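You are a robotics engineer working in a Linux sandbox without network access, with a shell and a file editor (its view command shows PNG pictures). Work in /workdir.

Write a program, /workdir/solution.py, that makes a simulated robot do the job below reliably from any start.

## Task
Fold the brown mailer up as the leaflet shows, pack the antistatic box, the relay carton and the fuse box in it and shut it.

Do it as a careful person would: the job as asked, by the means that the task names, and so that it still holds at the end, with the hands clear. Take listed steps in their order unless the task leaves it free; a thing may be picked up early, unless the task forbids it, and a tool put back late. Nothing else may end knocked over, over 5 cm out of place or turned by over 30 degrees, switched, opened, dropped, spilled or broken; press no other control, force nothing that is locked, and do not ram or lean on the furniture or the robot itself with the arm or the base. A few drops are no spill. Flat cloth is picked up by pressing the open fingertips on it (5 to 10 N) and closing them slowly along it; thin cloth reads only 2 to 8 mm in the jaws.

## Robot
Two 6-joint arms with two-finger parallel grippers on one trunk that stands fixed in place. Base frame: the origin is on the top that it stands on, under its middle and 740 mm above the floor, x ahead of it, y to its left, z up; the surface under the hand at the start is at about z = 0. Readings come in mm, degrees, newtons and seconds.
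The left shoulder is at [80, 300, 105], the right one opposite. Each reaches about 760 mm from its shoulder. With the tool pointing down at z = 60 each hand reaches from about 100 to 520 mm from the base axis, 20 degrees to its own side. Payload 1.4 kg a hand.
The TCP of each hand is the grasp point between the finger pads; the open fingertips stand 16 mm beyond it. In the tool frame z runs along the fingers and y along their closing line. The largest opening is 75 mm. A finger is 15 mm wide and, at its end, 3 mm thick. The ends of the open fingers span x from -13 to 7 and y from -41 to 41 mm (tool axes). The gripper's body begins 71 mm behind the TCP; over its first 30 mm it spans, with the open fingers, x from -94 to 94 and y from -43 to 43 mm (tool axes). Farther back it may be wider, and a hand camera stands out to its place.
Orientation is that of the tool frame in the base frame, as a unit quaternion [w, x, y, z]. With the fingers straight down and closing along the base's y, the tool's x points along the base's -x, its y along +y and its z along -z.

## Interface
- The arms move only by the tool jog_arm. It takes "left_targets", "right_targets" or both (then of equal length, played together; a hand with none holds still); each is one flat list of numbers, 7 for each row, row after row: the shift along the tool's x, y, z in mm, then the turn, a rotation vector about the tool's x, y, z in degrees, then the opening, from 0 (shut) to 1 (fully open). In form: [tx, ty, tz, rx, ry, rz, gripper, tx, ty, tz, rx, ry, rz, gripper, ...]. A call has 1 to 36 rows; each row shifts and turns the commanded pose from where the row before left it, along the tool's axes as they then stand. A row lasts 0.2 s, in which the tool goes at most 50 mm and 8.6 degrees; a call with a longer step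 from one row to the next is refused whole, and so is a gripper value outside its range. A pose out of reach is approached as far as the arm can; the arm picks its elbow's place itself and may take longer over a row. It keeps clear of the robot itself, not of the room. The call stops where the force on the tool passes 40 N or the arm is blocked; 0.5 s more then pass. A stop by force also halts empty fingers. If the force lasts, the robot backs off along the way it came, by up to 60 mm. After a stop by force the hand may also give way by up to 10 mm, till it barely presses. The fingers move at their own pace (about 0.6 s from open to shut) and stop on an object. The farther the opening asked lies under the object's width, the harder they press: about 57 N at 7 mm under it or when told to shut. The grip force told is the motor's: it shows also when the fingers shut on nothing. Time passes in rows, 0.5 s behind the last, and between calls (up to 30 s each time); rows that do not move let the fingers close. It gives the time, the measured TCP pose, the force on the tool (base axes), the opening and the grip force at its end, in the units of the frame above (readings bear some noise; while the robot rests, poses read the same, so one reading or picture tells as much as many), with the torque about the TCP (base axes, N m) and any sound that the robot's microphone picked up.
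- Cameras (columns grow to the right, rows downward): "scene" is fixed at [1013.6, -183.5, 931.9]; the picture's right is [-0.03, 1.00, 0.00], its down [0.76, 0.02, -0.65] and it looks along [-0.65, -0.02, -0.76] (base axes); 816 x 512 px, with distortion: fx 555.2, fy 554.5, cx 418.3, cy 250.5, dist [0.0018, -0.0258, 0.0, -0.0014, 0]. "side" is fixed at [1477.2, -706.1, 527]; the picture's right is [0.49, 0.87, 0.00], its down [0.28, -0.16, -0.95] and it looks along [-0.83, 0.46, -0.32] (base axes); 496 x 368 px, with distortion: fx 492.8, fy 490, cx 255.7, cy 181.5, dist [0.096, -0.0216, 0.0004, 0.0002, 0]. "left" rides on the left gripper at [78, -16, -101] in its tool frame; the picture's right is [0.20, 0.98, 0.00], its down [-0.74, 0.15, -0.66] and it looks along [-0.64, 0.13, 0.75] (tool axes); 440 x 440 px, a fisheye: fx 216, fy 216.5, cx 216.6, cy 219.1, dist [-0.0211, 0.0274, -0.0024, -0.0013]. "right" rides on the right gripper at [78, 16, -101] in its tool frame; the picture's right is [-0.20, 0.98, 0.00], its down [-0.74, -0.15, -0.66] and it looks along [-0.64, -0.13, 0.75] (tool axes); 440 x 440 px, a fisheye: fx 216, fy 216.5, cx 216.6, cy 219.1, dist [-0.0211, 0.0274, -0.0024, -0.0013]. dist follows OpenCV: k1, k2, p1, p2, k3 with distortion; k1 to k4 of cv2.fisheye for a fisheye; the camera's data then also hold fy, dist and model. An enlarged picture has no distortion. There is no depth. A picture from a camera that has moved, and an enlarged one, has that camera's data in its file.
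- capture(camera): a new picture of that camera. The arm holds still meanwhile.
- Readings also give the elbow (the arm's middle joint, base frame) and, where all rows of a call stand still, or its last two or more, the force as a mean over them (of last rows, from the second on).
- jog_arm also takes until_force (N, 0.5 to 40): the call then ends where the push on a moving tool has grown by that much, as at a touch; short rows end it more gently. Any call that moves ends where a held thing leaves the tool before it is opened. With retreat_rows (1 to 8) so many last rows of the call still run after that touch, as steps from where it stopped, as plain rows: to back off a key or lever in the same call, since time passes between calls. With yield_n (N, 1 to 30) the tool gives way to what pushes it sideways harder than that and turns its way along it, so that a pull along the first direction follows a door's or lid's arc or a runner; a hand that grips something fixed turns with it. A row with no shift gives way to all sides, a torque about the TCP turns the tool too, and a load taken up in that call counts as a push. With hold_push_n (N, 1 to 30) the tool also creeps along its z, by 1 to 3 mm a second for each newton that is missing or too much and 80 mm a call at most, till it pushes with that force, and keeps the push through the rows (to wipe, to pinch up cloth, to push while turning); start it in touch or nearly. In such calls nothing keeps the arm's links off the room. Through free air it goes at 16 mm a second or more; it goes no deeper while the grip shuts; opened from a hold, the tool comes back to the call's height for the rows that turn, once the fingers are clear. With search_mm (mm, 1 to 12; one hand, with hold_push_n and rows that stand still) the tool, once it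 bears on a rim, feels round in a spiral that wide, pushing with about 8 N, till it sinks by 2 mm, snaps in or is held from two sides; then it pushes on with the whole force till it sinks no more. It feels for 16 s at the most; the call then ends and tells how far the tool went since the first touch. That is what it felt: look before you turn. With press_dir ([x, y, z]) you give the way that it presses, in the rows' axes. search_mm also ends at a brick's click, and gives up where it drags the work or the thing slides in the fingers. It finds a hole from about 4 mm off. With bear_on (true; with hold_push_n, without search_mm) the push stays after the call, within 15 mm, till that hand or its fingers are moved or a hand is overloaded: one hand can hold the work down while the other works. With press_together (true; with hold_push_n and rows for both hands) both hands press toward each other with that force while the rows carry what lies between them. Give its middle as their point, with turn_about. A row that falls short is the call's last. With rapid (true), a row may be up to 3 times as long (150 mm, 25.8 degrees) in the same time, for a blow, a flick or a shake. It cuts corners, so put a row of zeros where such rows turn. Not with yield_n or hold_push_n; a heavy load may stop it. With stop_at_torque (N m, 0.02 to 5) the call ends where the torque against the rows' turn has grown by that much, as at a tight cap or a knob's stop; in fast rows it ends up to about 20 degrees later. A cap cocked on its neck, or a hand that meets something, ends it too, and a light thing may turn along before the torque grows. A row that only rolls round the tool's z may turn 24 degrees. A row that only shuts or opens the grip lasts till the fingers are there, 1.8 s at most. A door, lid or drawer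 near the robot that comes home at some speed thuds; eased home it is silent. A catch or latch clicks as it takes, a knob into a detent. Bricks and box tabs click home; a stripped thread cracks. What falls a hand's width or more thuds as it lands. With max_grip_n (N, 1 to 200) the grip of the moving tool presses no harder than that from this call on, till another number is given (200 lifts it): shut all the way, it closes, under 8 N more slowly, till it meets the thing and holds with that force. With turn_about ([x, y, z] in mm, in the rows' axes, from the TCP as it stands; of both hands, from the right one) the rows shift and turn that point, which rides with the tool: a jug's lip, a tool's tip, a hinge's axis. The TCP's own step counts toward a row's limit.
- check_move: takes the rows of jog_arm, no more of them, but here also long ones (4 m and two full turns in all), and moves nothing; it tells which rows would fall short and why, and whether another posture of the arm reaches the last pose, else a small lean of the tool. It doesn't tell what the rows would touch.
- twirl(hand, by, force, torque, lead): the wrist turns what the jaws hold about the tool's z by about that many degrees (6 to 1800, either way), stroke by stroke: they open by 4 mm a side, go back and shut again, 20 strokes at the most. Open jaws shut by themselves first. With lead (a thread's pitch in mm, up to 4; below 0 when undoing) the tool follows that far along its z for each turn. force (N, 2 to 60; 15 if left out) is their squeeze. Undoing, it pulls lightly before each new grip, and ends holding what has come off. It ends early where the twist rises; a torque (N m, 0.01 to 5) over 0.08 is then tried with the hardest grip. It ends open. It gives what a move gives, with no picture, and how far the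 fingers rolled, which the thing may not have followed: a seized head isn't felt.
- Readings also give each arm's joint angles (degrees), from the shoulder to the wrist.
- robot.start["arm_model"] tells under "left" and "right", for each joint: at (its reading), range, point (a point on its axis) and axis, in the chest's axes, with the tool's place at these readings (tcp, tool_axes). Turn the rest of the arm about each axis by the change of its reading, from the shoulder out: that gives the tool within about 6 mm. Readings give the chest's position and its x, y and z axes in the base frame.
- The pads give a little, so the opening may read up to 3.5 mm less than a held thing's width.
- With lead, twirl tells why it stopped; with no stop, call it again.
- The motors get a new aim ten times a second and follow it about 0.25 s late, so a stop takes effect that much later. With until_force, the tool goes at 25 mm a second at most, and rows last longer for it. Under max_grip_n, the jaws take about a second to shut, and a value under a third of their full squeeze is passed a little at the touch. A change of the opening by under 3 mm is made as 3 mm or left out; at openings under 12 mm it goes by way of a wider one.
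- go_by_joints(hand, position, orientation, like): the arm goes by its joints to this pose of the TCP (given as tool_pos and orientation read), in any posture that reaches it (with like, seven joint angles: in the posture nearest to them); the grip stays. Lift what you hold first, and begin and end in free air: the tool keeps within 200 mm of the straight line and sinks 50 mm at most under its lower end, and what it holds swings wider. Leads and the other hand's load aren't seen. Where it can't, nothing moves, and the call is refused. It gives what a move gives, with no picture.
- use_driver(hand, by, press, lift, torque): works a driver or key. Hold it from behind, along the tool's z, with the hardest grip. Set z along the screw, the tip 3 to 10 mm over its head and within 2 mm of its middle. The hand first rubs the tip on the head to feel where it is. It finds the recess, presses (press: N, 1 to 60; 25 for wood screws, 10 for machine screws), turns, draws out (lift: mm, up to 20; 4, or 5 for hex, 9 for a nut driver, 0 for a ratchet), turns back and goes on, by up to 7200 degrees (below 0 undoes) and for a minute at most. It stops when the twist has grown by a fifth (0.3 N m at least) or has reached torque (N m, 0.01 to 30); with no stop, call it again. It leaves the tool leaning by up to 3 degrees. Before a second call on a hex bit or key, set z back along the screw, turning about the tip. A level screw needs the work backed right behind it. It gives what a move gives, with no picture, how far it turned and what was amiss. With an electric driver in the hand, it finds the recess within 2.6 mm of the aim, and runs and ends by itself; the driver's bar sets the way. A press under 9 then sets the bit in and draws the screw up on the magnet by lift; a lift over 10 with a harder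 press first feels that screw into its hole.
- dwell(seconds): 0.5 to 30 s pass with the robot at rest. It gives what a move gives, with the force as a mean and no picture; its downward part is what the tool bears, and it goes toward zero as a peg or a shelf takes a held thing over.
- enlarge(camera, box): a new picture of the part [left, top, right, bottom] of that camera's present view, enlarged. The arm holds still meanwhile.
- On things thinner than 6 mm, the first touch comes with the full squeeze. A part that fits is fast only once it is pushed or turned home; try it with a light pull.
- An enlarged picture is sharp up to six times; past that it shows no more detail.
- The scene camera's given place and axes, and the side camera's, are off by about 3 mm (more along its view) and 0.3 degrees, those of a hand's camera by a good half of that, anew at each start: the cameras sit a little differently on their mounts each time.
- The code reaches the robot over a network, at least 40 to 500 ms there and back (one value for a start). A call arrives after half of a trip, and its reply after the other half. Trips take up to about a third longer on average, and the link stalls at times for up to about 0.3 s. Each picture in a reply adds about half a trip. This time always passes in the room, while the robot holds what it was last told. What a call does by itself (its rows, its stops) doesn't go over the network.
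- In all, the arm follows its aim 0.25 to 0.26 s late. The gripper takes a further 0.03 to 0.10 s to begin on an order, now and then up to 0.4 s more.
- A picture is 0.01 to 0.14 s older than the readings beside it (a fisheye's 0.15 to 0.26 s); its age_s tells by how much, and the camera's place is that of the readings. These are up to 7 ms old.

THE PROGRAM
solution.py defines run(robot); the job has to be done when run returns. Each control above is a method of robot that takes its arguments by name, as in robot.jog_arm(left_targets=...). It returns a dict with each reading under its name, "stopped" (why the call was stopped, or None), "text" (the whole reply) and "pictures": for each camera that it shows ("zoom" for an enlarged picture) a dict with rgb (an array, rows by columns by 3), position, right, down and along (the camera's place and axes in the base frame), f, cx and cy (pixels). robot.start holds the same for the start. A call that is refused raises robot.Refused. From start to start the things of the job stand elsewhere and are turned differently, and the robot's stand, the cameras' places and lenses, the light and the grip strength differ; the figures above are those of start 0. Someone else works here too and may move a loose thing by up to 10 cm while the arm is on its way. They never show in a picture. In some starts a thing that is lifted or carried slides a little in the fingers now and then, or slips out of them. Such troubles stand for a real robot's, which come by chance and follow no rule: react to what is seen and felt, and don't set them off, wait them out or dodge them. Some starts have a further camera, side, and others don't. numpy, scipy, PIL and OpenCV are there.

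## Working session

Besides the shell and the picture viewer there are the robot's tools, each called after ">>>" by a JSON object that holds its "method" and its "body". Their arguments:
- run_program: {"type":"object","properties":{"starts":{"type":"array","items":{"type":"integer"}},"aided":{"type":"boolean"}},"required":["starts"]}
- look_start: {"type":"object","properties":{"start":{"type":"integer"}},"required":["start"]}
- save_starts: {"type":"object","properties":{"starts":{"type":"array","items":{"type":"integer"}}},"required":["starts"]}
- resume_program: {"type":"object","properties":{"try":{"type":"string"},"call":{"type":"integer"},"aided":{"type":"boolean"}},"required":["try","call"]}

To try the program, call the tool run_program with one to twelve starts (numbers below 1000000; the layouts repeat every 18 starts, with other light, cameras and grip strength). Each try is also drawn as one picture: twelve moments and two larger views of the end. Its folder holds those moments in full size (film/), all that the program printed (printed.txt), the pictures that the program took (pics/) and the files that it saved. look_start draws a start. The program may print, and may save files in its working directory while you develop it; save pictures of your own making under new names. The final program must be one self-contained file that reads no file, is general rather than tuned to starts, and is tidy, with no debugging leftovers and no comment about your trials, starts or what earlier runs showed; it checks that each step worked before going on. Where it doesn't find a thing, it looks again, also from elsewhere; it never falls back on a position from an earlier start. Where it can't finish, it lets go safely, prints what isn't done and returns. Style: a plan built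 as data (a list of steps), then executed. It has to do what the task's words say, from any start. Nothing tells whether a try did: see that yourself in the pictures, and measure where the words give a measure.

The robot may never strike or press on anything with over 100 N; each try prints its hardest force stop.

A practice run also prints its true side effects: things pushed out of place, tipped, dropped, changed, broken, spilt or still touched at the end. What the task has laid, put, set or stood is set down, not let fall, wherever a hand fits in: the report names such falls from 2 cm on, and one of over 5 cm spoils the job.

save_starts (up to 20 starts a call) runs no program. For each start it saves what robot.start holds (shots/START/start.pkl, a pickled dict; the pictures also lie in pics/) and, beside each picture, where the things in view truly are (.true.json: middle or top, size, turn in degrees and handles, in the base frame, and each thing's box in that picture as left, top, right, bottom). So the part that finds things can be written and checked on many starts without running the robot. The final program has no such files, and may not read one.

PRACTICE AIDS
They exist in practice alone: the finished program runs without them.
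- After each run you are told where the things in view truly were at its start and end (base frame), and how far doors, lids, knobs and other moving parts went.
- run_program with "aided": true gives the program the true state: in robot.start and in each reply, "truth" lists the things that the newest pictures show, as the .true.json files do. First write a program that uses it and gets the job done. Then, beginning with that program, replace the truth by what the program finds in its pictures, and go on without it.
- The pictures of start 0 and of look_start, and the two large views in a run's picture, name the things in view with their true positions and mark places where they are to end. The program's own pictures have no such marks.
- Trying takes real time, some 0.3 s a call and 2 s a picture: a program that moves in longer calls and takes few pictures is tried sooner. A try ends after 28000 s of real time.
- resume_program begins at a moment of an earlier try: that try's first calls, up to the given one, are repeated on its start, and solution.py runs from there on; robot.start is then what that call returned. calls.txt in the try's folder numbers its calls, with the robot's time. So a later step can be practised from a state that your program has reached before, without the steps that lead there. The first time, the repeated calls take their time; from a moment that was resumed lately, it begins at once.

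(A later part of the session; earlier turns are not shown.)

```bash
cd /workdir; cat src/job.py
```

```text
from fold import *


# ---------------------------------------------------------------- the job

STAGES = ((388, 65, 82), (290, 32, 90), (358, 35, 90))      # x, y, yaw of the mailer, worked left of the middle
SLOTS = {"antistatic box": (31, 26), "relay carton": (-48, -30), "fuse box": (42, -32)}     # X toward the packing hand
LANES = ((0, disc(185, 200, 45)), (1, disc(50, -175, 55)), (2, disc(160, 115, 72)), (2, disc(295, 168, 22)),
         (2, disc(258, -12, 28)))            # stage, and where the hands come low in it


def grasp(flip, pitch):
    """The tool's pose in an item's frame: closing across its width, the wrist pitched toward the camera."""
    return at((0, 0, 3.5 + 6 * abs(sin(pitch))), lean(flip, pitch, flip))


class Job:
    def __init__(self, robot):
        self.rig = Rig(robot)
        self.eyes = Eyes(self.rig)
        self.hands = {h: Hand(self, h) for h in HANDS}
        self.items = [Item(name, *spec) for name, spec in ITEMS.items()]
        self.M = self.table = self.packer = self.near = self.far = None
        self.angles = dict.fromkeys(PANELS, 0.0)
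        self.stage, self.measured = -1, False

    def note(self, *args):
        pass

    # ---- finding things

    def survey(self):
        """Find blank, table and items, and choose where to work."""
        views = [self.eyes.capture("scene")]
        self.M, share = find_blank(views)
        if share < 0.6:
            self.rig.move(**{h: [Way(at((240, 420 * s, 130), lean(180, 10, 180)), straight=False)] for h, s in zip(HANDS, (1, -1))})
            views += [self.eyes.capture(c) for c in self.eyes.fixed]
            self.M, share = find_blank(views)
            if share < 0.5:
                raise Failed("the flat mailer is nowhere to be seen")
        views = self.calibrate(((300, 150, 140, 0), (380, 160, 120, 50), (270, 190, 170, -45)))
        self.table = find_table([v for v in views if v.camera == "scene"])
        if self.table is None:
            raise Failed("the table is not to be seen")
        self.packer = self.hands["right"]
        for item in self.items:
            if not self.spot(item, views):
                self.search(item)
        away = -1 if np.mean([item.T[1, 3] for item in self.items]) > self.M[1, 3] else 1
        self.packer = self.hands["right" if away > 0 else "left"]
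        support = lambda s: min(depth(self.table, p) for p in apply(self.stages(s)[2], [(100, -20, 0), (-100, -20, 0), (0, -60, 0)]))
        side = away if support(away) > min(5, support(-away)) else -away
        self.places = self.stages(side)
        self.near, self.far = (self.hands[h] for h in HANDS[::side])

    @staticmethod
    def stages(side):
        return [place(x, side * y, 90 + side * (yaw - 90)) for x, y, yaw in STAGES]

    def calibrate(self, stations):
        """Look at the flat blank from several sides, and learn from that where it and the hands truly are."""
        middle, views = apply(self.M, (0, 40, 0)), []
        for x, y, z, roll in stations:
            ways = {}
            for h, s in zip(HANDS, (1, -1)):
                p = np.array([x, s * np.clip(s * middle[1] + y, -50, 400), z])
                tilt = np.degrees(np.arctan2(np.linalg.norm((p - middle)[:2]), z + 60))
                ways[h] = [Way(at(p, lean(bearing(p - middle), min(tilt, 55), 180 + s * roll)), 75, straight=False)]
            self.rig.move(still=1, **ways)
            views += [self.eyes.capture(c) for c in (*HANDS, "scene")]
        M, share = find_blank(views[-1:])
        if share > 0.6 and np.linalg.norm(apply(M, (0, 40, 0)) - middle) > 35:
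            self.M = M
            raise Failed("the mailer has been moved")
        views += [v for v in (self.eyes.enlarge(c, apply(self.M, lifted(1.1 * BLANK))) for c in self.eyes.fixed) if v]
        self.M = self.eyes.calibrate(views, self.M)
        return views

    def measure_flat(self):
        self.calibrate(((330, 150, 120, 0), (400, 170, 110, 55), (300, 230, 90, -50), (260, 140, 160, 60), (400, 260, 100, 10)))
        self.measured = True

    def spot(self, item, views, z=0, near=None):
        """Take the item's pose from the view that shows it best."""
        found = [f for f in (find_item(v, item, self.table, z, near) for v in views) if f and f[1] < 4.5]
        if found:
            item.T = min(found, key=lambda f: f[1])[0]
        return bool(found)

    def search(self, item):
        hand = self.packer
        for x, y, toward, tilt in ((300, 300, 180, 10), (380, 380, 160, 35), (220, 420, 180, 5), (380, 200, 150, 35), (230, 190, 110, 25)):
            s = hand.sign
            hand.go(Way(at((x, s * y, 150), lean(s * toward, tilt, 180)), 75, straight=False), still=1)
            if self.spot(item, [self.eyes.capture(c) for c in (hand.name, *self.eyes.fixed)]):
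                return
        raise Failed(f"the {item.name} is nowhere to be seen")

    def look(self, expected=None):
        """Stand both hands off and measure where the mailer lies and how its creases stand."""
        self.rig.move(still=1, **{h: [hand.home()] for h, hand in self.hands.items()})
        views = [self.eyes.capture(h) for h in HANDS]
        extent = apply(self.M, [(x, y, z) for x in (-260, 260) for y, z in ((-150, 0), (150, 0), (150, 260 if self.angles["back"] > 30 else 0))]
                       + [(0, 330 * (self.angles["back"] < 30), 0)])
        views += [v for v in (self.eyes.enlarge(c, extent) for c in self.eyes.fixed) if v]
        self.measure(views, expected or {})
        return views

    # ---- moving things about

    def room(self, item):
        """For each cell of the table, how far it is from where this item would be in the way."""
        taken = [other.outline() for other in self.items if other is not item]
        stops = [self.M] + self.places[self.stage + 1:]
        for i, (A, B) in enumerate(zip(stops, stops[1:] + stops[-1:])):
            outline = BLANK if self.stage + i < 0 else np.minimum(BLANK, (250, 90))
            taken += [apply(blend(A, B, s), lifted(outline)) for s in np.linspace(0, 1, 12)]
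        taken += [apply(self.places[stage], lifted(lane * (s, 1))) for stage, lane in LANES if stage >= self.stage for s in (1, -1)]
        taken += [disc(0, 0, 60), disc(60, 300, 70), disc(60, -300, 70)]
        taken += [np.array([(25, y), (95, y), (95, 2 * y), (25, 2 * y)]) for y in (200, -200)]
        free = cv2.dilate(cover([self.table]), np.ones((7, 7))) & (1 - cover(taken))
        return cv2.distanceTransform(free, cv2.DIST_L2, 5) * CELL

    @staticmethod
    def margin(item, room, x, y, yaw):
        """The least room round the item and the fingers beside it, if it lay at (x, y, yaw)."""
        length, width = item.size[:2] / 2
        points = [(a * length, b * width) for a in (-1, -0.5, 0, 0.5, 1) for b in (-1, 0, 1)] + [(0, width + 10), (0, -width - 10)]
        cells = (np.stack([x, y], -1)[..., None, :] + apply(place(0, 0, yaw), lifted(points))[:, :2] - CORNER) / CELL
        cells = np.clip(np.round(cells).astype(int), 0, np.array(room.shape) - 1)
        return room[cells[..., 0], cells[..., 1]].min(-1)

    def grasps(self, T, pitches):
        """The grasps by which the packing hand can take up an item that lies at T."""
        for pitch in pitches:
            for flip in (0, 180):
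                if self.can_reach(T @ grasp(flip, pitch)):
                    yield grasp(flip, pitch)

    def can_reach(self, T):
        return all(self.packer.arm.solve(pose(z * UP) @ T) is not None for z in (0, 45))

    def is_ready(self, item):
        """Out of the mailer's way, and lying so that it can be packed."""
        return self.margin(item, self.room(item), *item.T[:2, 3], heading(item.T)) > 5 and any(True for _ in self.grasps(item.T, [20]))

    def parking(self, item, held):
        """A free place where an item that is held by grasp `held` can be set down and taken up again."""
        room, shoulder = self.room(item), self.packer.arm.points[0, :2]
        x, y = CELLS[::2, ::2, 0].ravel(), CELLS[::2, ::2, 1].ravel()
        radius = np.hypot(x - shoulder[0], y - shoulder[1])
        within = (radius > 175) & (radius < 470) & (x > 130)
        x, y, radius = x[within], y[within], radius[within]
        ample, options = np.clip(room[::2, ::2].ravel()[within].max() / 5, 12, 25), []
        aside = 0.05 * (np.abs(y) - 0.6 * x) - 0.1 * np.maximum(radius - 340, 0)
        for yaw in range(0, 360, 15):
            camera = wrap(yaw + heading(held) - np.degrees(np.arctan2(y - shoulder[1], x - shoulder[0])) - 180)
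            margin = self.margin(item, room, x, y, yaw)
            score = np.minimum(margin, ample) + aside - 0.02 * np.maximum(np.abs(camera) - 55, 0)
            options += [(score[i], x[i], y[i], yaw) for i in np.flatnonzero((margin > 9) & (np.abs(camera) < 95))]
        tried = []
        for _, *spot in sorted(options, reverse=True):
            if all(np.abs(np.subtract(spot, old)).max() > 20 for old in tried):
                tried.append(spot)
                if self.can_reach(place(*spot) @ held) and any(True for _ in self.grasps(place(*spot), [20])):
                    return place(*spot)
                if len(tried) > 25:
                    break
        return None

    def approach(self, item, choose):
        """Hover over the item as `choose` says, and look again until it lies where it was thought to."""
        hand = self.packer
        for _ in range(4):
            held = choose()
            if held is None:
                return None
            before = item.T
            hand.reach(Way(pose(55 * UP) @ before @ held, 75, straight=False), within=2.5)
            if not self.spot(item, [self.eyes.capture(hand.name)], near=before[:3, 3]):
                hand.lift(150)
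                self.search(item)
            turn = wrap(heading(item.T) - heading(before))
            item.T = item.T @ place(0, 0, 180 * (abs(turn) > 90))
            if np.linalg.norm(item.T[:3, 3] - before[:3, 3]) < 15 and abs(wrap(heading(item.T) - heading(before))) < 12:
                return held
        raise Failed(f"the {item.name} doesn't keep its place")

    def pick(self, item, held, height):
        hand, T = self.packer, item.T @ held
        hand.reach(Way(pose(24 * UP) @ T, min(75, item.size[1] + 22)))
        hand.reach(Way(T), speed=80)
        hand.grip(0, 25, 6)
        self.check_held(item)
        hand.go(Way(pose(25 * UP) @ T), Way(pose(height * UP) @ T), speed=120)
        self.check_held(item)

    def check_held(self, item):
        if abs(self.packer.arm.opening - item.size[1] + 1) > 5:
            raise Failed(f"the {item.name} is not in the fingers")

    def put(self, item, T, opening, height):
        """Lower the tool to pose T, let the item go and rise."""
        hand = self.packer
        hand.reach(Way(pose(12 * UP) @ T), speed=100)
        self.check_held(item)
        hand.go(Way(T, force=-1.0 * UP), speed=40, still=2)
        hand.grip(item.size[1] + opening, 200)
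        hand.go(Way(T), Way(T @ pose((0, 0, -height))), speed=100)

    def set_aside(self, item):
        """Carry the item to a free place; False if there is none for it yet."""
        def choose():
            for held in self.grasps(item.T, (20, 0, 35, -15)):
                goal[:] = [self.parking(item, held)]
                if goal[0] is not None:
                    return held

        goal = []
        held = self.approach(item, choose)
        if held is None:
            return False
        self.pick(item, held, 55)
        item.T = goal[0]
        self.packer.go(Way(pose(55 * UP) @ item.T @ held, straight=False))
        self.put(item, item.T @ held, 16, 60)
        return True

    def draw_near(self, item):
        """Press on an item that can't be grasped where it lies, and draw it toward the middle of the arm's reach."""
        def choose():
            out = item.T[:2, 3] - hand.arm.points[0, :2]
            tilt = np.interp(np.linalg.norm(out), (150, 300, 450, 620), (-25, 10, 20, 50))
            return inv(item.T) @ at(apply(item.T, item.size[2] * UP), lean(bearing(-out), tilt, bearing(-out)))

        hand = self.packer
        held = self.approach(item, choose)
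        T, start = item.T @ held, item.T[:3, 3]
        others = [other for other in self.items if other is not item]

        def worth(shift):
            path = [start + s * shift for s in np.linspace(0.2, 1, 5)]
            room = min(min(depth(self.table, p), np.linalg.norm(p) - 80, *(-depth(o.outline(), p) for o in others)) for p in path)
            radius = np.linalg.norm((start + shift - hand.arm.points[0])[:2])
            return min(room - item.size[0] / 2, 10) - 0.3 * max(abs(radius - 330) - 100, 0) - 0.02 * np.linalg.norm(shift)

        shift = max((d * np.array([cos(a), sin(a), 0]) for a in range(0, 360, 15) for d in (60, 100, 140, 180)), key=worth)
        hand.reach(Way(pose(12 * UP) @ T, 14))
        hand.go(Way(T), Way(T, force=-6 * UP), speed=50, still=1)
        hand.go(Way(pose(shift) @ T, force=2 * unit(shift) - 6 * UP), speed=70, still=1)
        hand.lift(75)
        item.T = pose(shift) @ item.T

    def clear_one(self, items):
        """Deal with one of the items that isn't ready."""
        waiting = [item for item in items if not self.is_ready(item)]
        for item in waiting:
            if self.set_aside(item):
                return
        stuck = [item for item in waiting if not any(True for _ in self.grasps(item.T, (20, 0, 35, -15)))]
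        if stuck:
            self.draw_near(stuck[0])
        elif not any(self.set_aside(item) for item in self.items[::-1] if item not in waiting):
            raise Failed("there is no free place on the table")

    def press_points(self, goal):
        """Two points of the mailer, and tool axes, by which the hands can slide it to `goal`."""
        path = [blend(self.M, goal, s) for s in (0, 0.25, 0.5, 0.75, 1)]
        flat = self.angles["back"] < 30
        points = [(x, y, 3) for x in range(-210, 211, 30) for y in range(-105, 300, 30) if depth(BLANK, (x, y)) > 27] if flat else \
                 [(x, 0, 3) for x in (-145, -125, -85, 85, 125, 145)]
        points = np.array([p for p in points if all(depth(self.table, q) > 12 and np.linalg.norm(q) > 170 for q in (apply(M, p) for M in path))])
        tracks, usable = np.array([apply(M, points) for M in path]), {}
        for h in HANDS:
            radius = np.linalg.norm((tracks - self.rig.arm[h].points[0])[..., :2], axis=-1)
            usable[h] = np.flatnonzero((radius.min(0) > 215) & (radius.max(0) < 500))
        score = lambda i, j: min((tracks[:, i, 1] - tracks[:, j, 1]).min(), 290) - 0.3 * np.linalg.norm((points[i] + points[j]) / 2 - (0, 20, 3))
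        for pair in sorted(((i, j) for i in usable["left"] for j in usable["right"]), key=lambda pair: -score(*pair))[:15]:
            if (tracks[:, pair[0], 1] - tracks[:, pair[1], 1]).min() < 165:
                continue
            choice = {}
            for h, i, s in zip(HANDS, pair, (1, -1)):
                arm = self.rig.arm[h]
                out = (tracks[:, i] - arm.points[0])[:, :2]
                tilt = np.interp(np.linalg.norm(out, axis=1).max(), (300, 500), (8, 25))
                R = lean(bearing(-out[2]), tilt, bearing(-out[2])) if flat else lean(90 * s, 20, 90 * s + 8 * s)
                if all(arm.solve(at(p, R)) is not None for p in tracks[::2, i]):
                    choice[h] = (points[i], R)
            if len(choice) == 2:
                return choice
        return None

    def slide(self, stage):
        """Press on the mailer with both hands and slide it to the place of this stage, or as far as they can."""
        for share in (1, 0.7, 0.45, 0.25):
            goal = blend(self.M, self.places[stage], share)
            choice = self.press_points(goal)
            if choice:
                break
        else:
            raise Failed("the hands can't slide the mailer from where it lies")
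        start, move, force = self.M, self.rig.move, 9
        on = lambda h, M, shift=0: at(apply(M, choice[h][0]) + shift, choice[h][1])
        move(still=1, **{h: [Way(on(h, start, 110 * UP), 0, straight=False), Way(on(h, start, 14 * UP))] for h in HANDS})
        move(speed=50, still=1, **{h: [Way(on(h, start)), Way(on(h, start), force=-force * UP)] for h in HANDS})
        lag = lambda h, M: (apply(M, choice[h][0]) - self.rig.arm[h].tip()) * (1, 1, 0)
        off = {h: -lag(h, start) for h in HANDS}
        push = {h: 0.35 * force * unit(lag(h, goal) + off[h] + 1e-6) - force * UP for h in HANDS}
        move(speed=70, still=1, **{h: [Way(on(h, blend(start, goal, s), off[h]), force=push[h]) for s in (0.02, 0.25, 0.5, 0.75, 1)] for h in HANDS})
        extra = dict.fromkeys(HANDS, 0)
        for _ in range(3):
            left = {h: lag(h, goal) + off[h] for h in HANDS}
            if max(np.linalg.norm(v) for v in left.values()) < 3:
                break
            extra = {h: extra[h] + left[h] for h in HANDS}
            move(speed=40, still=1, **{h: [Way(on(h, goal, off[h] + extra[h]), force=push[h])] for h in HANDS})
        now = {h: self.rig.arm[h].true() for h in HANDS}
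        move(speed=100, **{h: [Way(now[h], force=-force * UP), Way(now[h]), Way(pose(105 * UP) @ now[h])] for h in HANDS})
        self.M, self.stage = goal, stage - (share < 1)

    def is_at(self, stage, within=14):
        return np.linalg.norm(apply(inv(self.M) @ self.places[stage], [(-150, 0, 0), (150, 0, 0)]) - [(-150, 0, 0), (150, 0, 0)], axis=1).max() < within

    def pack(self, item):
        """Take the item up and lay it in its place in the box, the wrist leaning away from the nearest wall."""
        hand, (x, y) = self.packer, SLOTS[item.name]
        beside = Way(at((270, 290 * hand.sign, 115), lean(180, 8, 180)), straight=False)
        hand.go(beside)
        held = self.approach(item, lambda: next(self.grasps(item.T, [20]), None))
        if held is None:
            return self.clear_one([item])
        self.pick(item, held, 110)
        roll = 15 * np.sign(y)
        T = pose((x, y, 3 + item.size[1] / 2 * sin(15)), rot([roll, 0, 0])) @ grasp(0, 20)
        over = lambda p: hand.way(pose(p, T[:3, :3]) @ pose(-TIP))
        hand.go(beside, hand.to((205, -25, 125), lean(0, 25, 0), straight=False))
        self.check_held(item)
        hand.reach(over((x + 8, 0.3 * y, 105)))
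        self.check_held(item)
        hand.go(hand.way(T @ pose((0, 0, -30))), speed=80)
        self.put(item, hand.way(T).T, 9, 55)
        hand.go(over((x + 25, 0, 115)), hand.to((205, -25, 140), lean(0, 35, 20)))
        item.T = self.M @ pose((hand.sign * x, y, 3))

    def is_packed(self, item):
        corners = apply(inv(self.M), lifted(item.outline()))
        return np.abs(corners[:, 0]).max() < 93 and corners[:, 1].min() > -60 and corners[:, 1].max() < 68

    # ---- the steps that fold

    def hold_floor(self, hand):
        hand.hold((45, -12, 3), lean(0, 27, 0), 20, 36)

    def hold_rim(self, hand):
        hand.hold((103, -38, 71), lean(0, 62, 0), 22, 36, EDGE)

    def other(self, hand):
        return self.near if hand is self.far else self.far

    def ear(self, hand, wall):
        self.hold_floor(self.other(hand))
        fold_ear(hand, wall, self.angles[wall], self.angles[wall + " ear" + hand.side])
        self.other(hand).lift()

    def side(self, hand):
        self.hold_floor(self.other(hand))
        if self.angles["outer" + hand.side] < 25:
            raise_side(hand)
        else:
            hand.go(at_side(hand, 190, 100, 70, straight=False))
        roll_side(hand)
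        self.rig.heard = ""
        lock_side(hand)
        self.other(hand).lift()

    def on_lid(self, hand, action):
        self.hold_rim(self.other(hand))
        action(hand, self.angles["lid"] + self.angles["back"] - 89)
        self.other(hand).lift()

    def shut(self):
        self.hold_rim(self.near)
        shut_lid(self.far, self.near, self.angles["lid"] + self.angles["back"] - 89, self.angles["tuck"])

    def let_go(self):
        """After a mishap: open the fingers and draw both hands up and away."""
        for hand in self.hands.values():
            try:
                hand.arm.restart()
                hand.grip(min(75, hand.arm.opening + 25), 200, 3)
                hand.go(Way(hand.arm.true() @ pose((0, 0, -30))), speed=80)
                hand.lift()
            except Failed:
                continue
```

```bash
cd /workdir; cat src/sight.py dev/tap.py
```

```text
from shape import *


# ---------------------------------------------------------------- seeing

class View:
    """A picture, and the place T of the camera that took it."""

    def __init__(self, picture, camera):
        self.lens, self.camera = picture, camera
        self.given = self.T = pose(picture["position"], np.c_[picture["right"], picture["down"], picture["along"]])
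        self.log = np.log(cv2.GaussianBlur(picture["rgb"].astype(np.float32), (0, 0), 0.7) + 4)
        self.tint = self.log[..., [0, 2]] - self.log[..., [1]]
        self.size = np.array(self.log.shape[1::-1])

    def project(self, P, T=None):
        T, lens = self.T if T is None else T, self.lens
        x, y, z = np.moveaxis((np.asarray(P, float) - T[:3, 3]) @ T[:3, :3], -1, 0)
        if lens.get("model") == "fisheye":
            r, k = np.hypot(x, y) + 1e-9, lens["dist"]
            a = np.arctan2(r, z)
            u, v = np.array([x, y]) / r * a * (1 + k[0] * a ** 2 + k[1] * a ** 4 + k[2] * a ** 6 + k[3] * a ** 8)
        else:
            u, v = np.clip(np.array([x, y]) / np.maximum(z, 1e-3), -1.8, 1.8)
            if lens.get("model") == "radial":
                k, r = lens["dist"], u * u + v * v
                g = 1 + k[0] * r + k[1] * r ** 2 + k[4] * r ** 3
                u, v = u * g + 2 * k[2] * u * v + k[3] * (r + 2 * u * u), v * g + k[2] * (r + 2 * v * v) + 2 * k[3] * u * v
        return np.stack([lens["f"] * u + lens["cx"], lens.get("fy", lens["f"]) * v + lens["cy"]], -1)

    def holds(self, pixels, margin=0):
        return ((pixels >= margin) & (pixels <= self.size - 1 - margin)).all(-1)

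    def scale(self, P):
        """Pixels per millimetre at P."""
        return self.lens["f"] / np.linalg.norm(P - self.T[:3, 3], axis=-1)


def sample(image, pixels):
    pixels = np.asarray(pixels, np.float32)
    grid = pixels if pixels.ndim == 3 else pixels[None]
    values = cv2.remap(image, grid[..., 0].copy(), grid[..., 1].copy(), cv2.INTER_LINEAR, borderMode=cv2.BORDER_REPLICATE)
    return values if pixels.ndim == 3 else values[0]


CELL = 4.0                                   # mm per cell of the map of the table top
CORNER = np.array([-400.0, -900.0])
CELLS = lifted(np.mgrid[0:325, 0:450].reshape(2, -1).T * CELL + CORNER).reshape(325, 450, 3)


def cover(outlines):
    """The map's cells that the outlines cover."""
    mask = np.zeros(CELLS.shape[:2], np.uint8)
    for outline in outlines:
        cv2.fillPoly(mask, [np.round((outline[:, :2] - CORNER)[:, ::-1] / CELL * 16).astype(np.int32)], 1, shift=4)
    return mask


def from_above(view, image, z=0):
    pixels = view.project(CELLS + z * UP)
    return sample(image, pixels), view.holds(pixels)


def table_tint(view, M=None):
    """The table's tint in this picture: of two common tints that lie the card's tint apart (on the blank M, if given)."""
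    tint, seen = from_above(view, cv2.blur(view.tint, (3, 3)))
    table = card = np.hypot(CELLS[..., 0] - 250, CELLS[..., 1]) < 550
    if M is not None:
        card = cover([apply(M, lifted(BLANK))]) > 0
        table = ~card & (cv2.dilate(card.astype(np.uint8), np.ones((41, 41))) > 0)
    bins = np.arange(-0.7, 0.5, 0.01)
    table, card = (cv2.GaussianBlur(np.histogram2d(*(tint[seen & where] - d).T, (bins, bins))[0], (0, 0), 1.5)
                   for where, d in ((table, 0), (card, CARD_TINT)))
    return bins[list(np.unravel_index(np.argmax(table * card), table.shape))] + 0.005


def card_and_table(view):
    """Masks of what looks like card and of what looks like table."""
    tint = cv2.blur(view.tint, (3, 3)) - view.table
    to_card, to_table = np.linalg.norm(tint - CARD_TINT, axis=-1), np.linalg.norm(tint, axis=-1)
    return (to_card < np.minimum(to_table, 0.09)), (to_table < np.minimum(to_card, 0.07))


def find_table(views):
    """The outline of the part of the table that the views show."""
    mask = 0
    for view in views:
        table, seen = from_above(view, card_and_table(view)[1].astype(np.float32))
        mask = mask | cv2.morphologyEx(((table > 0.5) & seen).astype(np.uint8), cv2.MORPH_OPEN, np.ones((7, 7)))
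    _, labels, stats, _ = cv2.connectedComponentsWithStats(mask)
    large = 1 + np.flatnonzero(stats[1:, cv2.CC_STAT_AREA] > 500)
    cells = CELLS[np.isin(labels, large)][:, :2].astype(np.float32)
    return cv2.convexHull(cells)[:, 0] if len(cells) else None


def find_blank(views):
    """The pose of the flat blank whose outline best parts card from table, and the share of it that is seen."""
    votes = 0
    for view in views:
        card, table = card_and_table(view)
        vote, seen = from_above(view, card.astype(np.float32) - table)
        votes = votes + vote * seen
    votes, best = np.clip(votes, -1, 1).astype(np.float32), (0, None)
    for yaw in range(0, 360, 3):
        outline = apply(place(0, 0, yaw), lifted(BLANK))[:, 1::-1] / CELL + 95
        inside = cv2.fillPoly(np.zeros((191, 191), np.float32), [np.round(outline * 16).astype(np.int32)], 1, shift=4)
        scores = cv2.filter2D(votes, -1, 2 * inside - cv2.dilate(inside, np.ones((13, 13))), borderType=cv2.BORDER_CONSTANT)
        cell = np.unravel_index(np.argmax(scores), scores.shape)
        if scores[cell] / inside.sum() > best[0]:
            best = (scores[cell] / inside.sum(), place(*CELLS[cell][:2], yaw))
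    return best[1], best[0]


def find_item(view, item, table, z=0, near=None):
    """The pose of an item lying at height z, and the misfit (mm) of its outline; None if it isn't seen."""
    tint = view.tint - view.table
    share = tint @ item.tint / (item.tint @ item.tint)
    stray = np.abs(tint @ [-item.tint[1], item.tint[0]]) / (item.tint @ item.tint)
    mask = ((share > 0.5) & (stray < 0.15 + 0.2 * share)).astype(np.uint8)
    above, seen = from_above(view, mask.astype(np.float32), z + item.size[2])
    allowed = seen * cover([table])
    if near is not None:
        allowed *= np.linalg.norm(CELLS[..., :2] - near[:2], axis=-1) < 160
    radius, ring = np.hypot(*item.size[:2]) / 2, np.zeros((61, 61), np.float32)
    cv2.circle(ring, (30, 30), int(radius / CELL) + 12, -1, -1)
    cv2.circle(ring, (30, 30), int(radius / CELL) + 2, 1, -1)
    scores = cv2.filter2D(above * seen, -1, ring) * cv2.erode(allowed, np.ones((7, 7)))
    cell = np.unravel_index(np.argmax(scores), scores.shape)
    if scores[cell] * CELL ** 2 < 0.08 * item.size[0] * item.size[1]:
        return None
    centre, reach = CELLS[cell] + z * UP, radius + 25
    around = view.project([centre + (reach * cos(a), reach * sin(a), h) for a in range(0, 360, 30) for h in (0, 18)])
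    mask = mask * cv2.fillPoly(np.zeros_like(mask), [cv2.convexHull(np.round(around).astype(np.int32))], 1)
    _, labels, stats, _ = cv2.connectedComponentsWithStats(mask)
    areas = stats[1:, cv2.CC_STAT_AREA]
    pixels = np.argwhere(np.isin(labels, 1 + np.flatnonzero(areas > 0.1 * areas.max())))[:, ::-1]
    ways = np.array([(cos(a), sin(a)) for a in range(0, 360, 10)])
    extent, scale = (pixels @ ways.T).max(0) + 0.3, view.scale(centre)
    posed = lambda x: pose(z * UP) @ place(*x)
    misfit = lambda x: ((view.project(apply(posed(x), item.corners)) @ ways.T).max(0) - extent) / scale
    fit = min((least_squares(misfit, [*centre[:2], yaw], max_nfev=20) for yaw in (0, 45, 90, 135)), key=lambda f: f.cost)
    return posed(fit.x), np.sqrt(np.mean(fit.fun ** 2))


RIM, RIM_NORMALS = along(BLANK, 6)


def match_blank(view, T, reach):
    """Points of the flat blank's rim, as camera T (mailer frame) sees it, with the nearest step from card to table."""
    faces_camera = ((T[:2, 3] - RIM) * RIM_NORMALS).sum(1) > 0
    points = lifted(RIM, np.where(faces_camera, 0, 3))
    pixels = view.project(points, T)
    side = view.project(points + lifted(RIM_NORMALS[:, ::-1] * (-1, 1)), T) - pixels
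    side /= np.linalg.norm(side, axis=1, keepdims=True) + 1e-9
    out = side[:, ::-1] * (1, -1)
    out *= np.sign(((view.project(points + lifted(RIM_NORMALS), T) - pixels) * out).sum(1, keepdims=True))
    steps = np.arange(-reach - 4, reach + 4.1, 0.5)
    lines = pixels[:, None] + steps[:, None] * out[:, None]
    log = np.mean([sample(view.log, lines + k * side[:, None]) for k in (-2, 0, 2)], axis=0)
    tint = log[..., [0, 2]] - log[..., [1]] - view.table
    card = tint @ CARD_TINT / (CARD_TINT @ CARD_TINT)
    slope = lambda a: gaussian_filter1d(a, 2, axis=1, order=1) * 2
    strength = (np.clip(slope(log[..., 1]), -0.05, 0.2) - 0.6 * slope(card))[:, 8:-8]
    strength *= (card[:, 2:-14] > 0.55) & (np.linalg.norm(tint[:, 16:], axis=-1) < 0.09)
    best, each = np.clip(strength.argmax(1), 1, strength.shape[1] - 2), np.arange(len(points))
    before, peak, after = (strength[each, best + k] for k in (-1, 0, 1))
    shift = steps[8 + best] + 0.25 * np.clip((before - after) / (before - 2 * peak + after - 1e-9), -2, 2)
    good = (peak > 0.06) & (peak >= np.maximum(before, after)) & view.holds(pixels, 6)
    return points[good], (pixels + shift[:, None] * out)[good], out[good]


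def nudge(x):
    return pose(x[:3], rot(x[3:]))


def sight_blank(view, M, doubt):
    """The camera's pose in the frame of the flat blank and its covariance, from a guess `doubt` degrees off."""
    card, table = card_and_table(view)
    votes, guess = card.astype(np.float32) - table, inv(M) @ view.T
    inner, outer = lifted(RIM - 7 * RIM_NORMALS), lifted(RIM + 7 * RIM_NORMALS)

    def agreement(T):
        a, b = view.project(inner, T), view.project(outer, T)
        return np.sum(np.maximum(sample(votes, a), 0) * np.maximum(-sample(votes, b), 0) * view.holds(a))

    turns = np.linspace(-doubt, doubt, 13)
    guess = max((guess @ pose(R=rot([a, b, c])) for a in turns for b in turns for c in turns[2:-2:2]), key=agreement)
    x, prior = np.zeros(6), np.array([15, 15, 15, 4, 4, 4])
    for reach in (12, 9, 6, 4, 3, 3):
        points, pixels, out = match_blank(view, guess @ nudge(x), reach)
        if len(points) < 50:
            return None
        misfit = lambda x: np.r_[((view.project(points, guess @ nudge(x)) - pixels) * out).sum(1), x / prior]
        fit = least_squares(misfit, x, loss="cauchy", f_scale=max(0.6, reach / 5), max_nfev=12)
        x = fit.x
    if np.sum(np.abs(fit.fun[:-6]) < 1) < 50:
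        return None
    return guess @ nudge(x), 9 * np.linalg.inv(fit.jac.T @ fit.jac)


class Eyes:
    """The cameras, and what has been learnt of their true places and of the arms' true joint angles."""

    def __init__(self, rig):
        self.rig, self.pictures = rig, rig.robot.start["pictures"]
        self.fixed = [c for c in ("scene", "side") if c in self.pictures]
        self.errors = {c: np.zeros(12 if c in HANDS else 6) for c in (*HANDS, *self.fixed)}
        self.tints, self.sightings, self.blanks = {c: [] for c in self.errors}, [], []

    def true_place(self, view, error):
        if view.camera in HANDS:
            arm, (q, tool) = self.rig.arm[view.camera], view.posture
            return arm.fk(q + error[6:]) @ inv(arm.fk(q)) @ view.given @ nudge(error[:6])
        p = self.pictures[view.camera]
        given = pose(p["position"], np.c_[p["right"], p["down"], p["along"]])
        return given @ nudge(error) @ inv(given) @ view.given

    def view(self, camera, picture):
        view = View(picture, camera)
        if camera in HANDS:
            view.posture = (self.rig.arm[camera].q, self.rig.arm[camera].measured)
        view.T = self.true_place(view, self.errors[camera])
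        view.table = np.median(self.tints[camera], axis=0) if self.tints[camera] else table_tint(view)
        return view

    def capture(self, camera):
        return self.view(camera, self.rig.robot.capture(camera=camera)["pictures"][camera])

    def enlarge(self, camera, points):
        """An enlarged view of a fixed camera that takes in the given points; None if it doesn't see them."""
        whole = self.view(camera, self.pictures[camera])
        pixels = whole.project(points)
        low, high = np.maximum(pixels.min(0) - 6, 0), np.minimum(pixels.max(0) + 6, whole.size)
        if (high - low).min() < 24:
            return None
        reply = self.rig.robot.enlarge(camera=camera, box=[int(v) for v in (*low, *high)])
        return self.view(camera, reply["pictures"]["zoom"])

    def calibrate(self, views, M):
        """Fit cameras, joint offsets and the blank's pose to these views of it and to the earlier ones."""
        self.blanks.append([*M[:2, 3], heading(M)])
        for view in views:
            view.table = table_tint(view, M)
            sighting = sight_blank(view, M, 2 if view.camera in self.fixed else 8)
            if sighting:
                self.tints[view.camera].append(view.table)
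                slack = np.diag([0.7, 0.7, 0.7, 0.2, 0.2, 0.2]) * (view.camera in HANDS)
                weights = np.linalg.cholesky(np.linalg.inv(sighting[1] + slack ** 2)).T
                self.sightings.append((view, len(self.blanks) - 1, sighting[0], weights))
        spread = np.concatenate([[1.5] * 3 + [0.2] * 3 + [0.8, 0.8, 0.8, 2.5, 2.5, 3] if c in HANDS else [3, 3, 8, 0.3, 0.3, 0.3]
                                 for c in self.errors])
        cuts = np.cumsum([len(e) for e in self.errors.values()])

        def misfit(x):
            *errors, blanks = np.split(x, cuts)
            errors, rows = dict(zip(self.errors, errors)), [x[:len(spread)] / spread]
            for view, blank, T, weights in self.sightings:
                D = inv(place(*blanks[3 * blank:3 * blank + 3]) @ T) @ self.true_place(view, errors[view.camera])
                rows.append(weights @ np.r_[D[:3, 3], rotvec(D[:3, :3])])
            return np.concatenate(rows)

        fit = least_squares(misfit, np.concatenate([*self.errors.values(), *self.blanks]), loss="soft_l1", f_scale=2, max_nfev=25)
        *errors, blanks = np.split(fit.x, cuts)
        self.errors, self.blanks = dict(zip(self.errors, errors)), list(blanks.reshape(-1, 3))
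        self.misfit = fit.fun[len(spread):].reshape(-1, 6)
        for h in HANDS:
            arm = self.rig.arm[h]
            arm.goal, arm.offset = arm.goal - arm.offset + self.errors[h][6:], self.errors[h][6:]
        for view in views:
            view.T = self.true_place(view, self.errors[view.camera])
            view.table = np.median(self.tints[view.camera] or [view.table], axis=0)
        return place(*self.blanks[-1])
"""harness: logs, truth comparison, dataset, resume"""
import sys,pickle,glob,os,traceback,time; sys.path[:0]=['/workdir/src']
from plan import *
np.set_printoptions(suppress=True,precision=1,linewidth=200)
NAMES={'back wall':'back','front wall':'front','lid':'lid','tuck flap':'tuck'}
for w,k in(('right','+'),('left','-')):
    for a,b in(('back ear','back ear'),('front ear','front ear'),('inner wall','inner'),('outer wall','outer'),('wall top','top'),('lid wing','wing')): NAMES[f'{w} {a}']=b+k
short=lambda n:''.join(w[0] for w in n.rstrip('+-').split()).upper().replace('T','T' if n=='tuck' else 't')+(n[-1] if n[-1] in'+-' else '')
f0=lambda v:','.join(f'{x:.0f}' for x in v)
class Tap:
    def __init__(s,robot): s.robot,s.start,s.Refused,s.calls,s.A,s.P,s.t,s.fresh=robot,robot.start,robot.Refused,0,{},{},0,set(); s.see(robot.start)
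    def __getstate__(s): return {k:v for k,v in s.__dict__.items() if k not in('robot','Refused')}
    def __setstate__(s,d): s.__dict__.update(d)
    def see(s,r):
        t=r.get('truth') or []; s.t=r.get('t',s.t)
        for x in t['things'] if isinstance(t,dict) else t:
            n=NAMES.get(x['name'][13:])
            if n and 'now' in x: s.A[n]=x['now']; s.fresh.add(n)
            elif 'centre' in x and 'yaw' in x: s.P[x['name']]=(*x['centre'],x['yaw'],x.get('tilt',0)); s.fresh.add(x['name'])
    def __getattr__(s,name):
        if name.startswith('_') or name=='robot': raise AttributeError(name)
        def call(**kw):
            s.calls+=1
            try: r=getattr(s.robot,name)(**kw)
            except s.Refused as e: print('  REFUSED',name,str(e)[:150]); raise
            s.see(r)
            if name=='jog_arm':
                extra=[l for l in r['text'].split('\n') if not l.startswith(('t:','left_','right_','chest','truth','stops so far')) and 'joints allow' not in l]
                if extra: print(f'  NOTE c{s.calls}',' / '.join(extra)[:170])
            return r
        return call
def pack_view(v):
    L=dict(v.lens); L['rgb']=cv2.imencode('.png',L['rgb'])[1]; return dict(camera=v.camera,lens=L,T=v.T,table=v.table,posture=getattr(v,'posture',None))
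class Lab(Job):
    aid=True; D=np.eye(4); step=''; n=0; detail=''
    def truth(s):
        b=s.rig.robot.P.get('brown mailer'); return None if b is None else s.D@place(b[0],b[1],b[3])
    def off(s,T,U): D=inv(T)@U; return f'({D[0,3]:.1f},{D[1,3]:.1f},{heading(D):.1f})'
    def save(s,kind,views,**kw):
        tap=s.rig.robot; s.n+=1
        pickle.dump(dict(kind=kind,step=s.step,views=[pack_view(v) for v in views],M=s.M,angles=dict(s.angles),true=s.truth(),A=dict(tap.A),P=dict(tap.P),fresh=set(tap.fresh),D=s.D,table=s.table,
            q={h:(a.q,a.offset,a.opening) for h,a in s.rig.arm.items()},model=tap.start['arm_model'],**kw),open(f'look{s.n:02d}.pkl','wb'))
    def calibrate(s,stations):
        V=Job.calibrate(s,stations); E=s.eyes; s.D=np.eye(4); T=s.truth()
        print(' calib',len(E.sightings),'sightings',''.join(v.camera[:2]+' ' for v,*_ in E.sightings),'rms',np.sqrt((E.misfit**2).mean()).round(2),'L',E.errors['left'][6:],'R',E.errors['right'][6:],'M-true',T is not None and s.off(T,s.M))
        s.save('calib',V)
        if T is not None: s.D=s.M@inv(T)
        return V
    def spot(s,item,views,z=0,near=None):
        r=Job.spot(s,item,views,z,near); b=s.rig.robot.P.get(item.name)
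        if near is not None: s.save('spot',views,item=item.name,T=item.T,found=r)
        if r and b: U=s.D@place(b[0],b[1],b[3]); U=U@place(0,0,180*(abs(heading(inv(U)@item.T))>90)); print('  spot',item.name[:5],views[0].camera,len(views),f0(b),s.off(U,item.T))
        else: print('  spot',item.name[:5],r,item.T is not None and f0([*item.T[:2,3],heading(item.T)]))
        return r
    def measure(s,views,expected):
        tap=s.rig.robot; s.save('look',views,expected=expected); T=s.truth(); was=s.M
        if s.aid: s.M=T; s.angles.update(tap.A)
        else: Job.measure(s,views,expected)
        show=[c for c in PANELS if c in expected or abs(tap.A.get(c,0)-s.angles[c])>5]
        print(f' look{s.n} t={tap.t:.0f} M=({f0([*s.M[:2,3],heading(s.M)])}) moved{s.off(was,s.M)}',*([] if s.aid or T is None else ['err'+s.off(T,s.M)]),*[f'{short(c)}={s.angles[c]:.0f}'+(f'[{tap.A[c]:.0f}]' if c in tap.A and not s.aid else '') for c in show],
              *([f'tilt {tap.P["brown mailer"][4]}'] if T is not None and tap.P['brown mailer'][4] else []))
        tap.fresh.clear()
    def note(s,tag,*hands):
        tap=s.rig.robot; o=f'   . {tag} c{tap.calls}'
        for h in hands:
            a=h.arm; p=h.tip(); o+=f' {h.name[0]}({f0(p)}) e({f0(p-apply(h.local(a.fk(a.goal)),TIP))}) o{a.opening:.1f} g{a.squeeze:.0f}'
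            if a.opening>20: o+=' F'+'/'.join(','.join(f'{x:.1f}' for x in h.tip(finger(k,a.opening-3))) for k in(1,-1))
        if s.detail and tag.startswith(s.detail): tap.enlarge(camera=h.name,box=[140,160,300,260])
        T=s.truth(); o+=' '+' '.join(f'{short(c)}={v:.0f}' for c,v in tap.A.items() if abs(v-s.angles[c])>3)
        print(o,s.off(s.M,T) if T is not None else '')
def go(robot,aid=True,last=99,resume=None,first=0,after=None):
    sys.stdout=open('out.txt','w',buffering=1)
    try:
        if resume:
            j=pickle.load(open(resume,'rb')); tap=j.rig.robot; tap.robot,tap.Refused=robot,robot.Refused; first=j.next
            for it in j.items: it.__class__=Item
        else:
            j=Lab(Tap(robot)); tap=j.rig.robot; j.step='survey'; j.aid=aid
            carry_out(j,Step('survey',j.survey,done=lambda:j.near is not None,look=False))
        j.aid=aid
        for i,st in list(enumerate(make_plan(j)))[first:last+1]:
            j.next=i; j.step=st.name; pickle.dump(j,open(f'step{i:02d}.pkl','wb')); print(f'#{i} {st.name} c{tap.calls} t={tap.t:.0f}')
            carry_out(j,st)
        j.next=last+1; pickle.dump(j,open(f'step{last+1:02d}.pkl','wb')); print(f'END c{tap.calls} t={tap.t:.0f}')
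        if after: after(j)
    except Failed as e: print('FAILED',e)
    except Exception: print(traceback.format_exc()[-900:])
```

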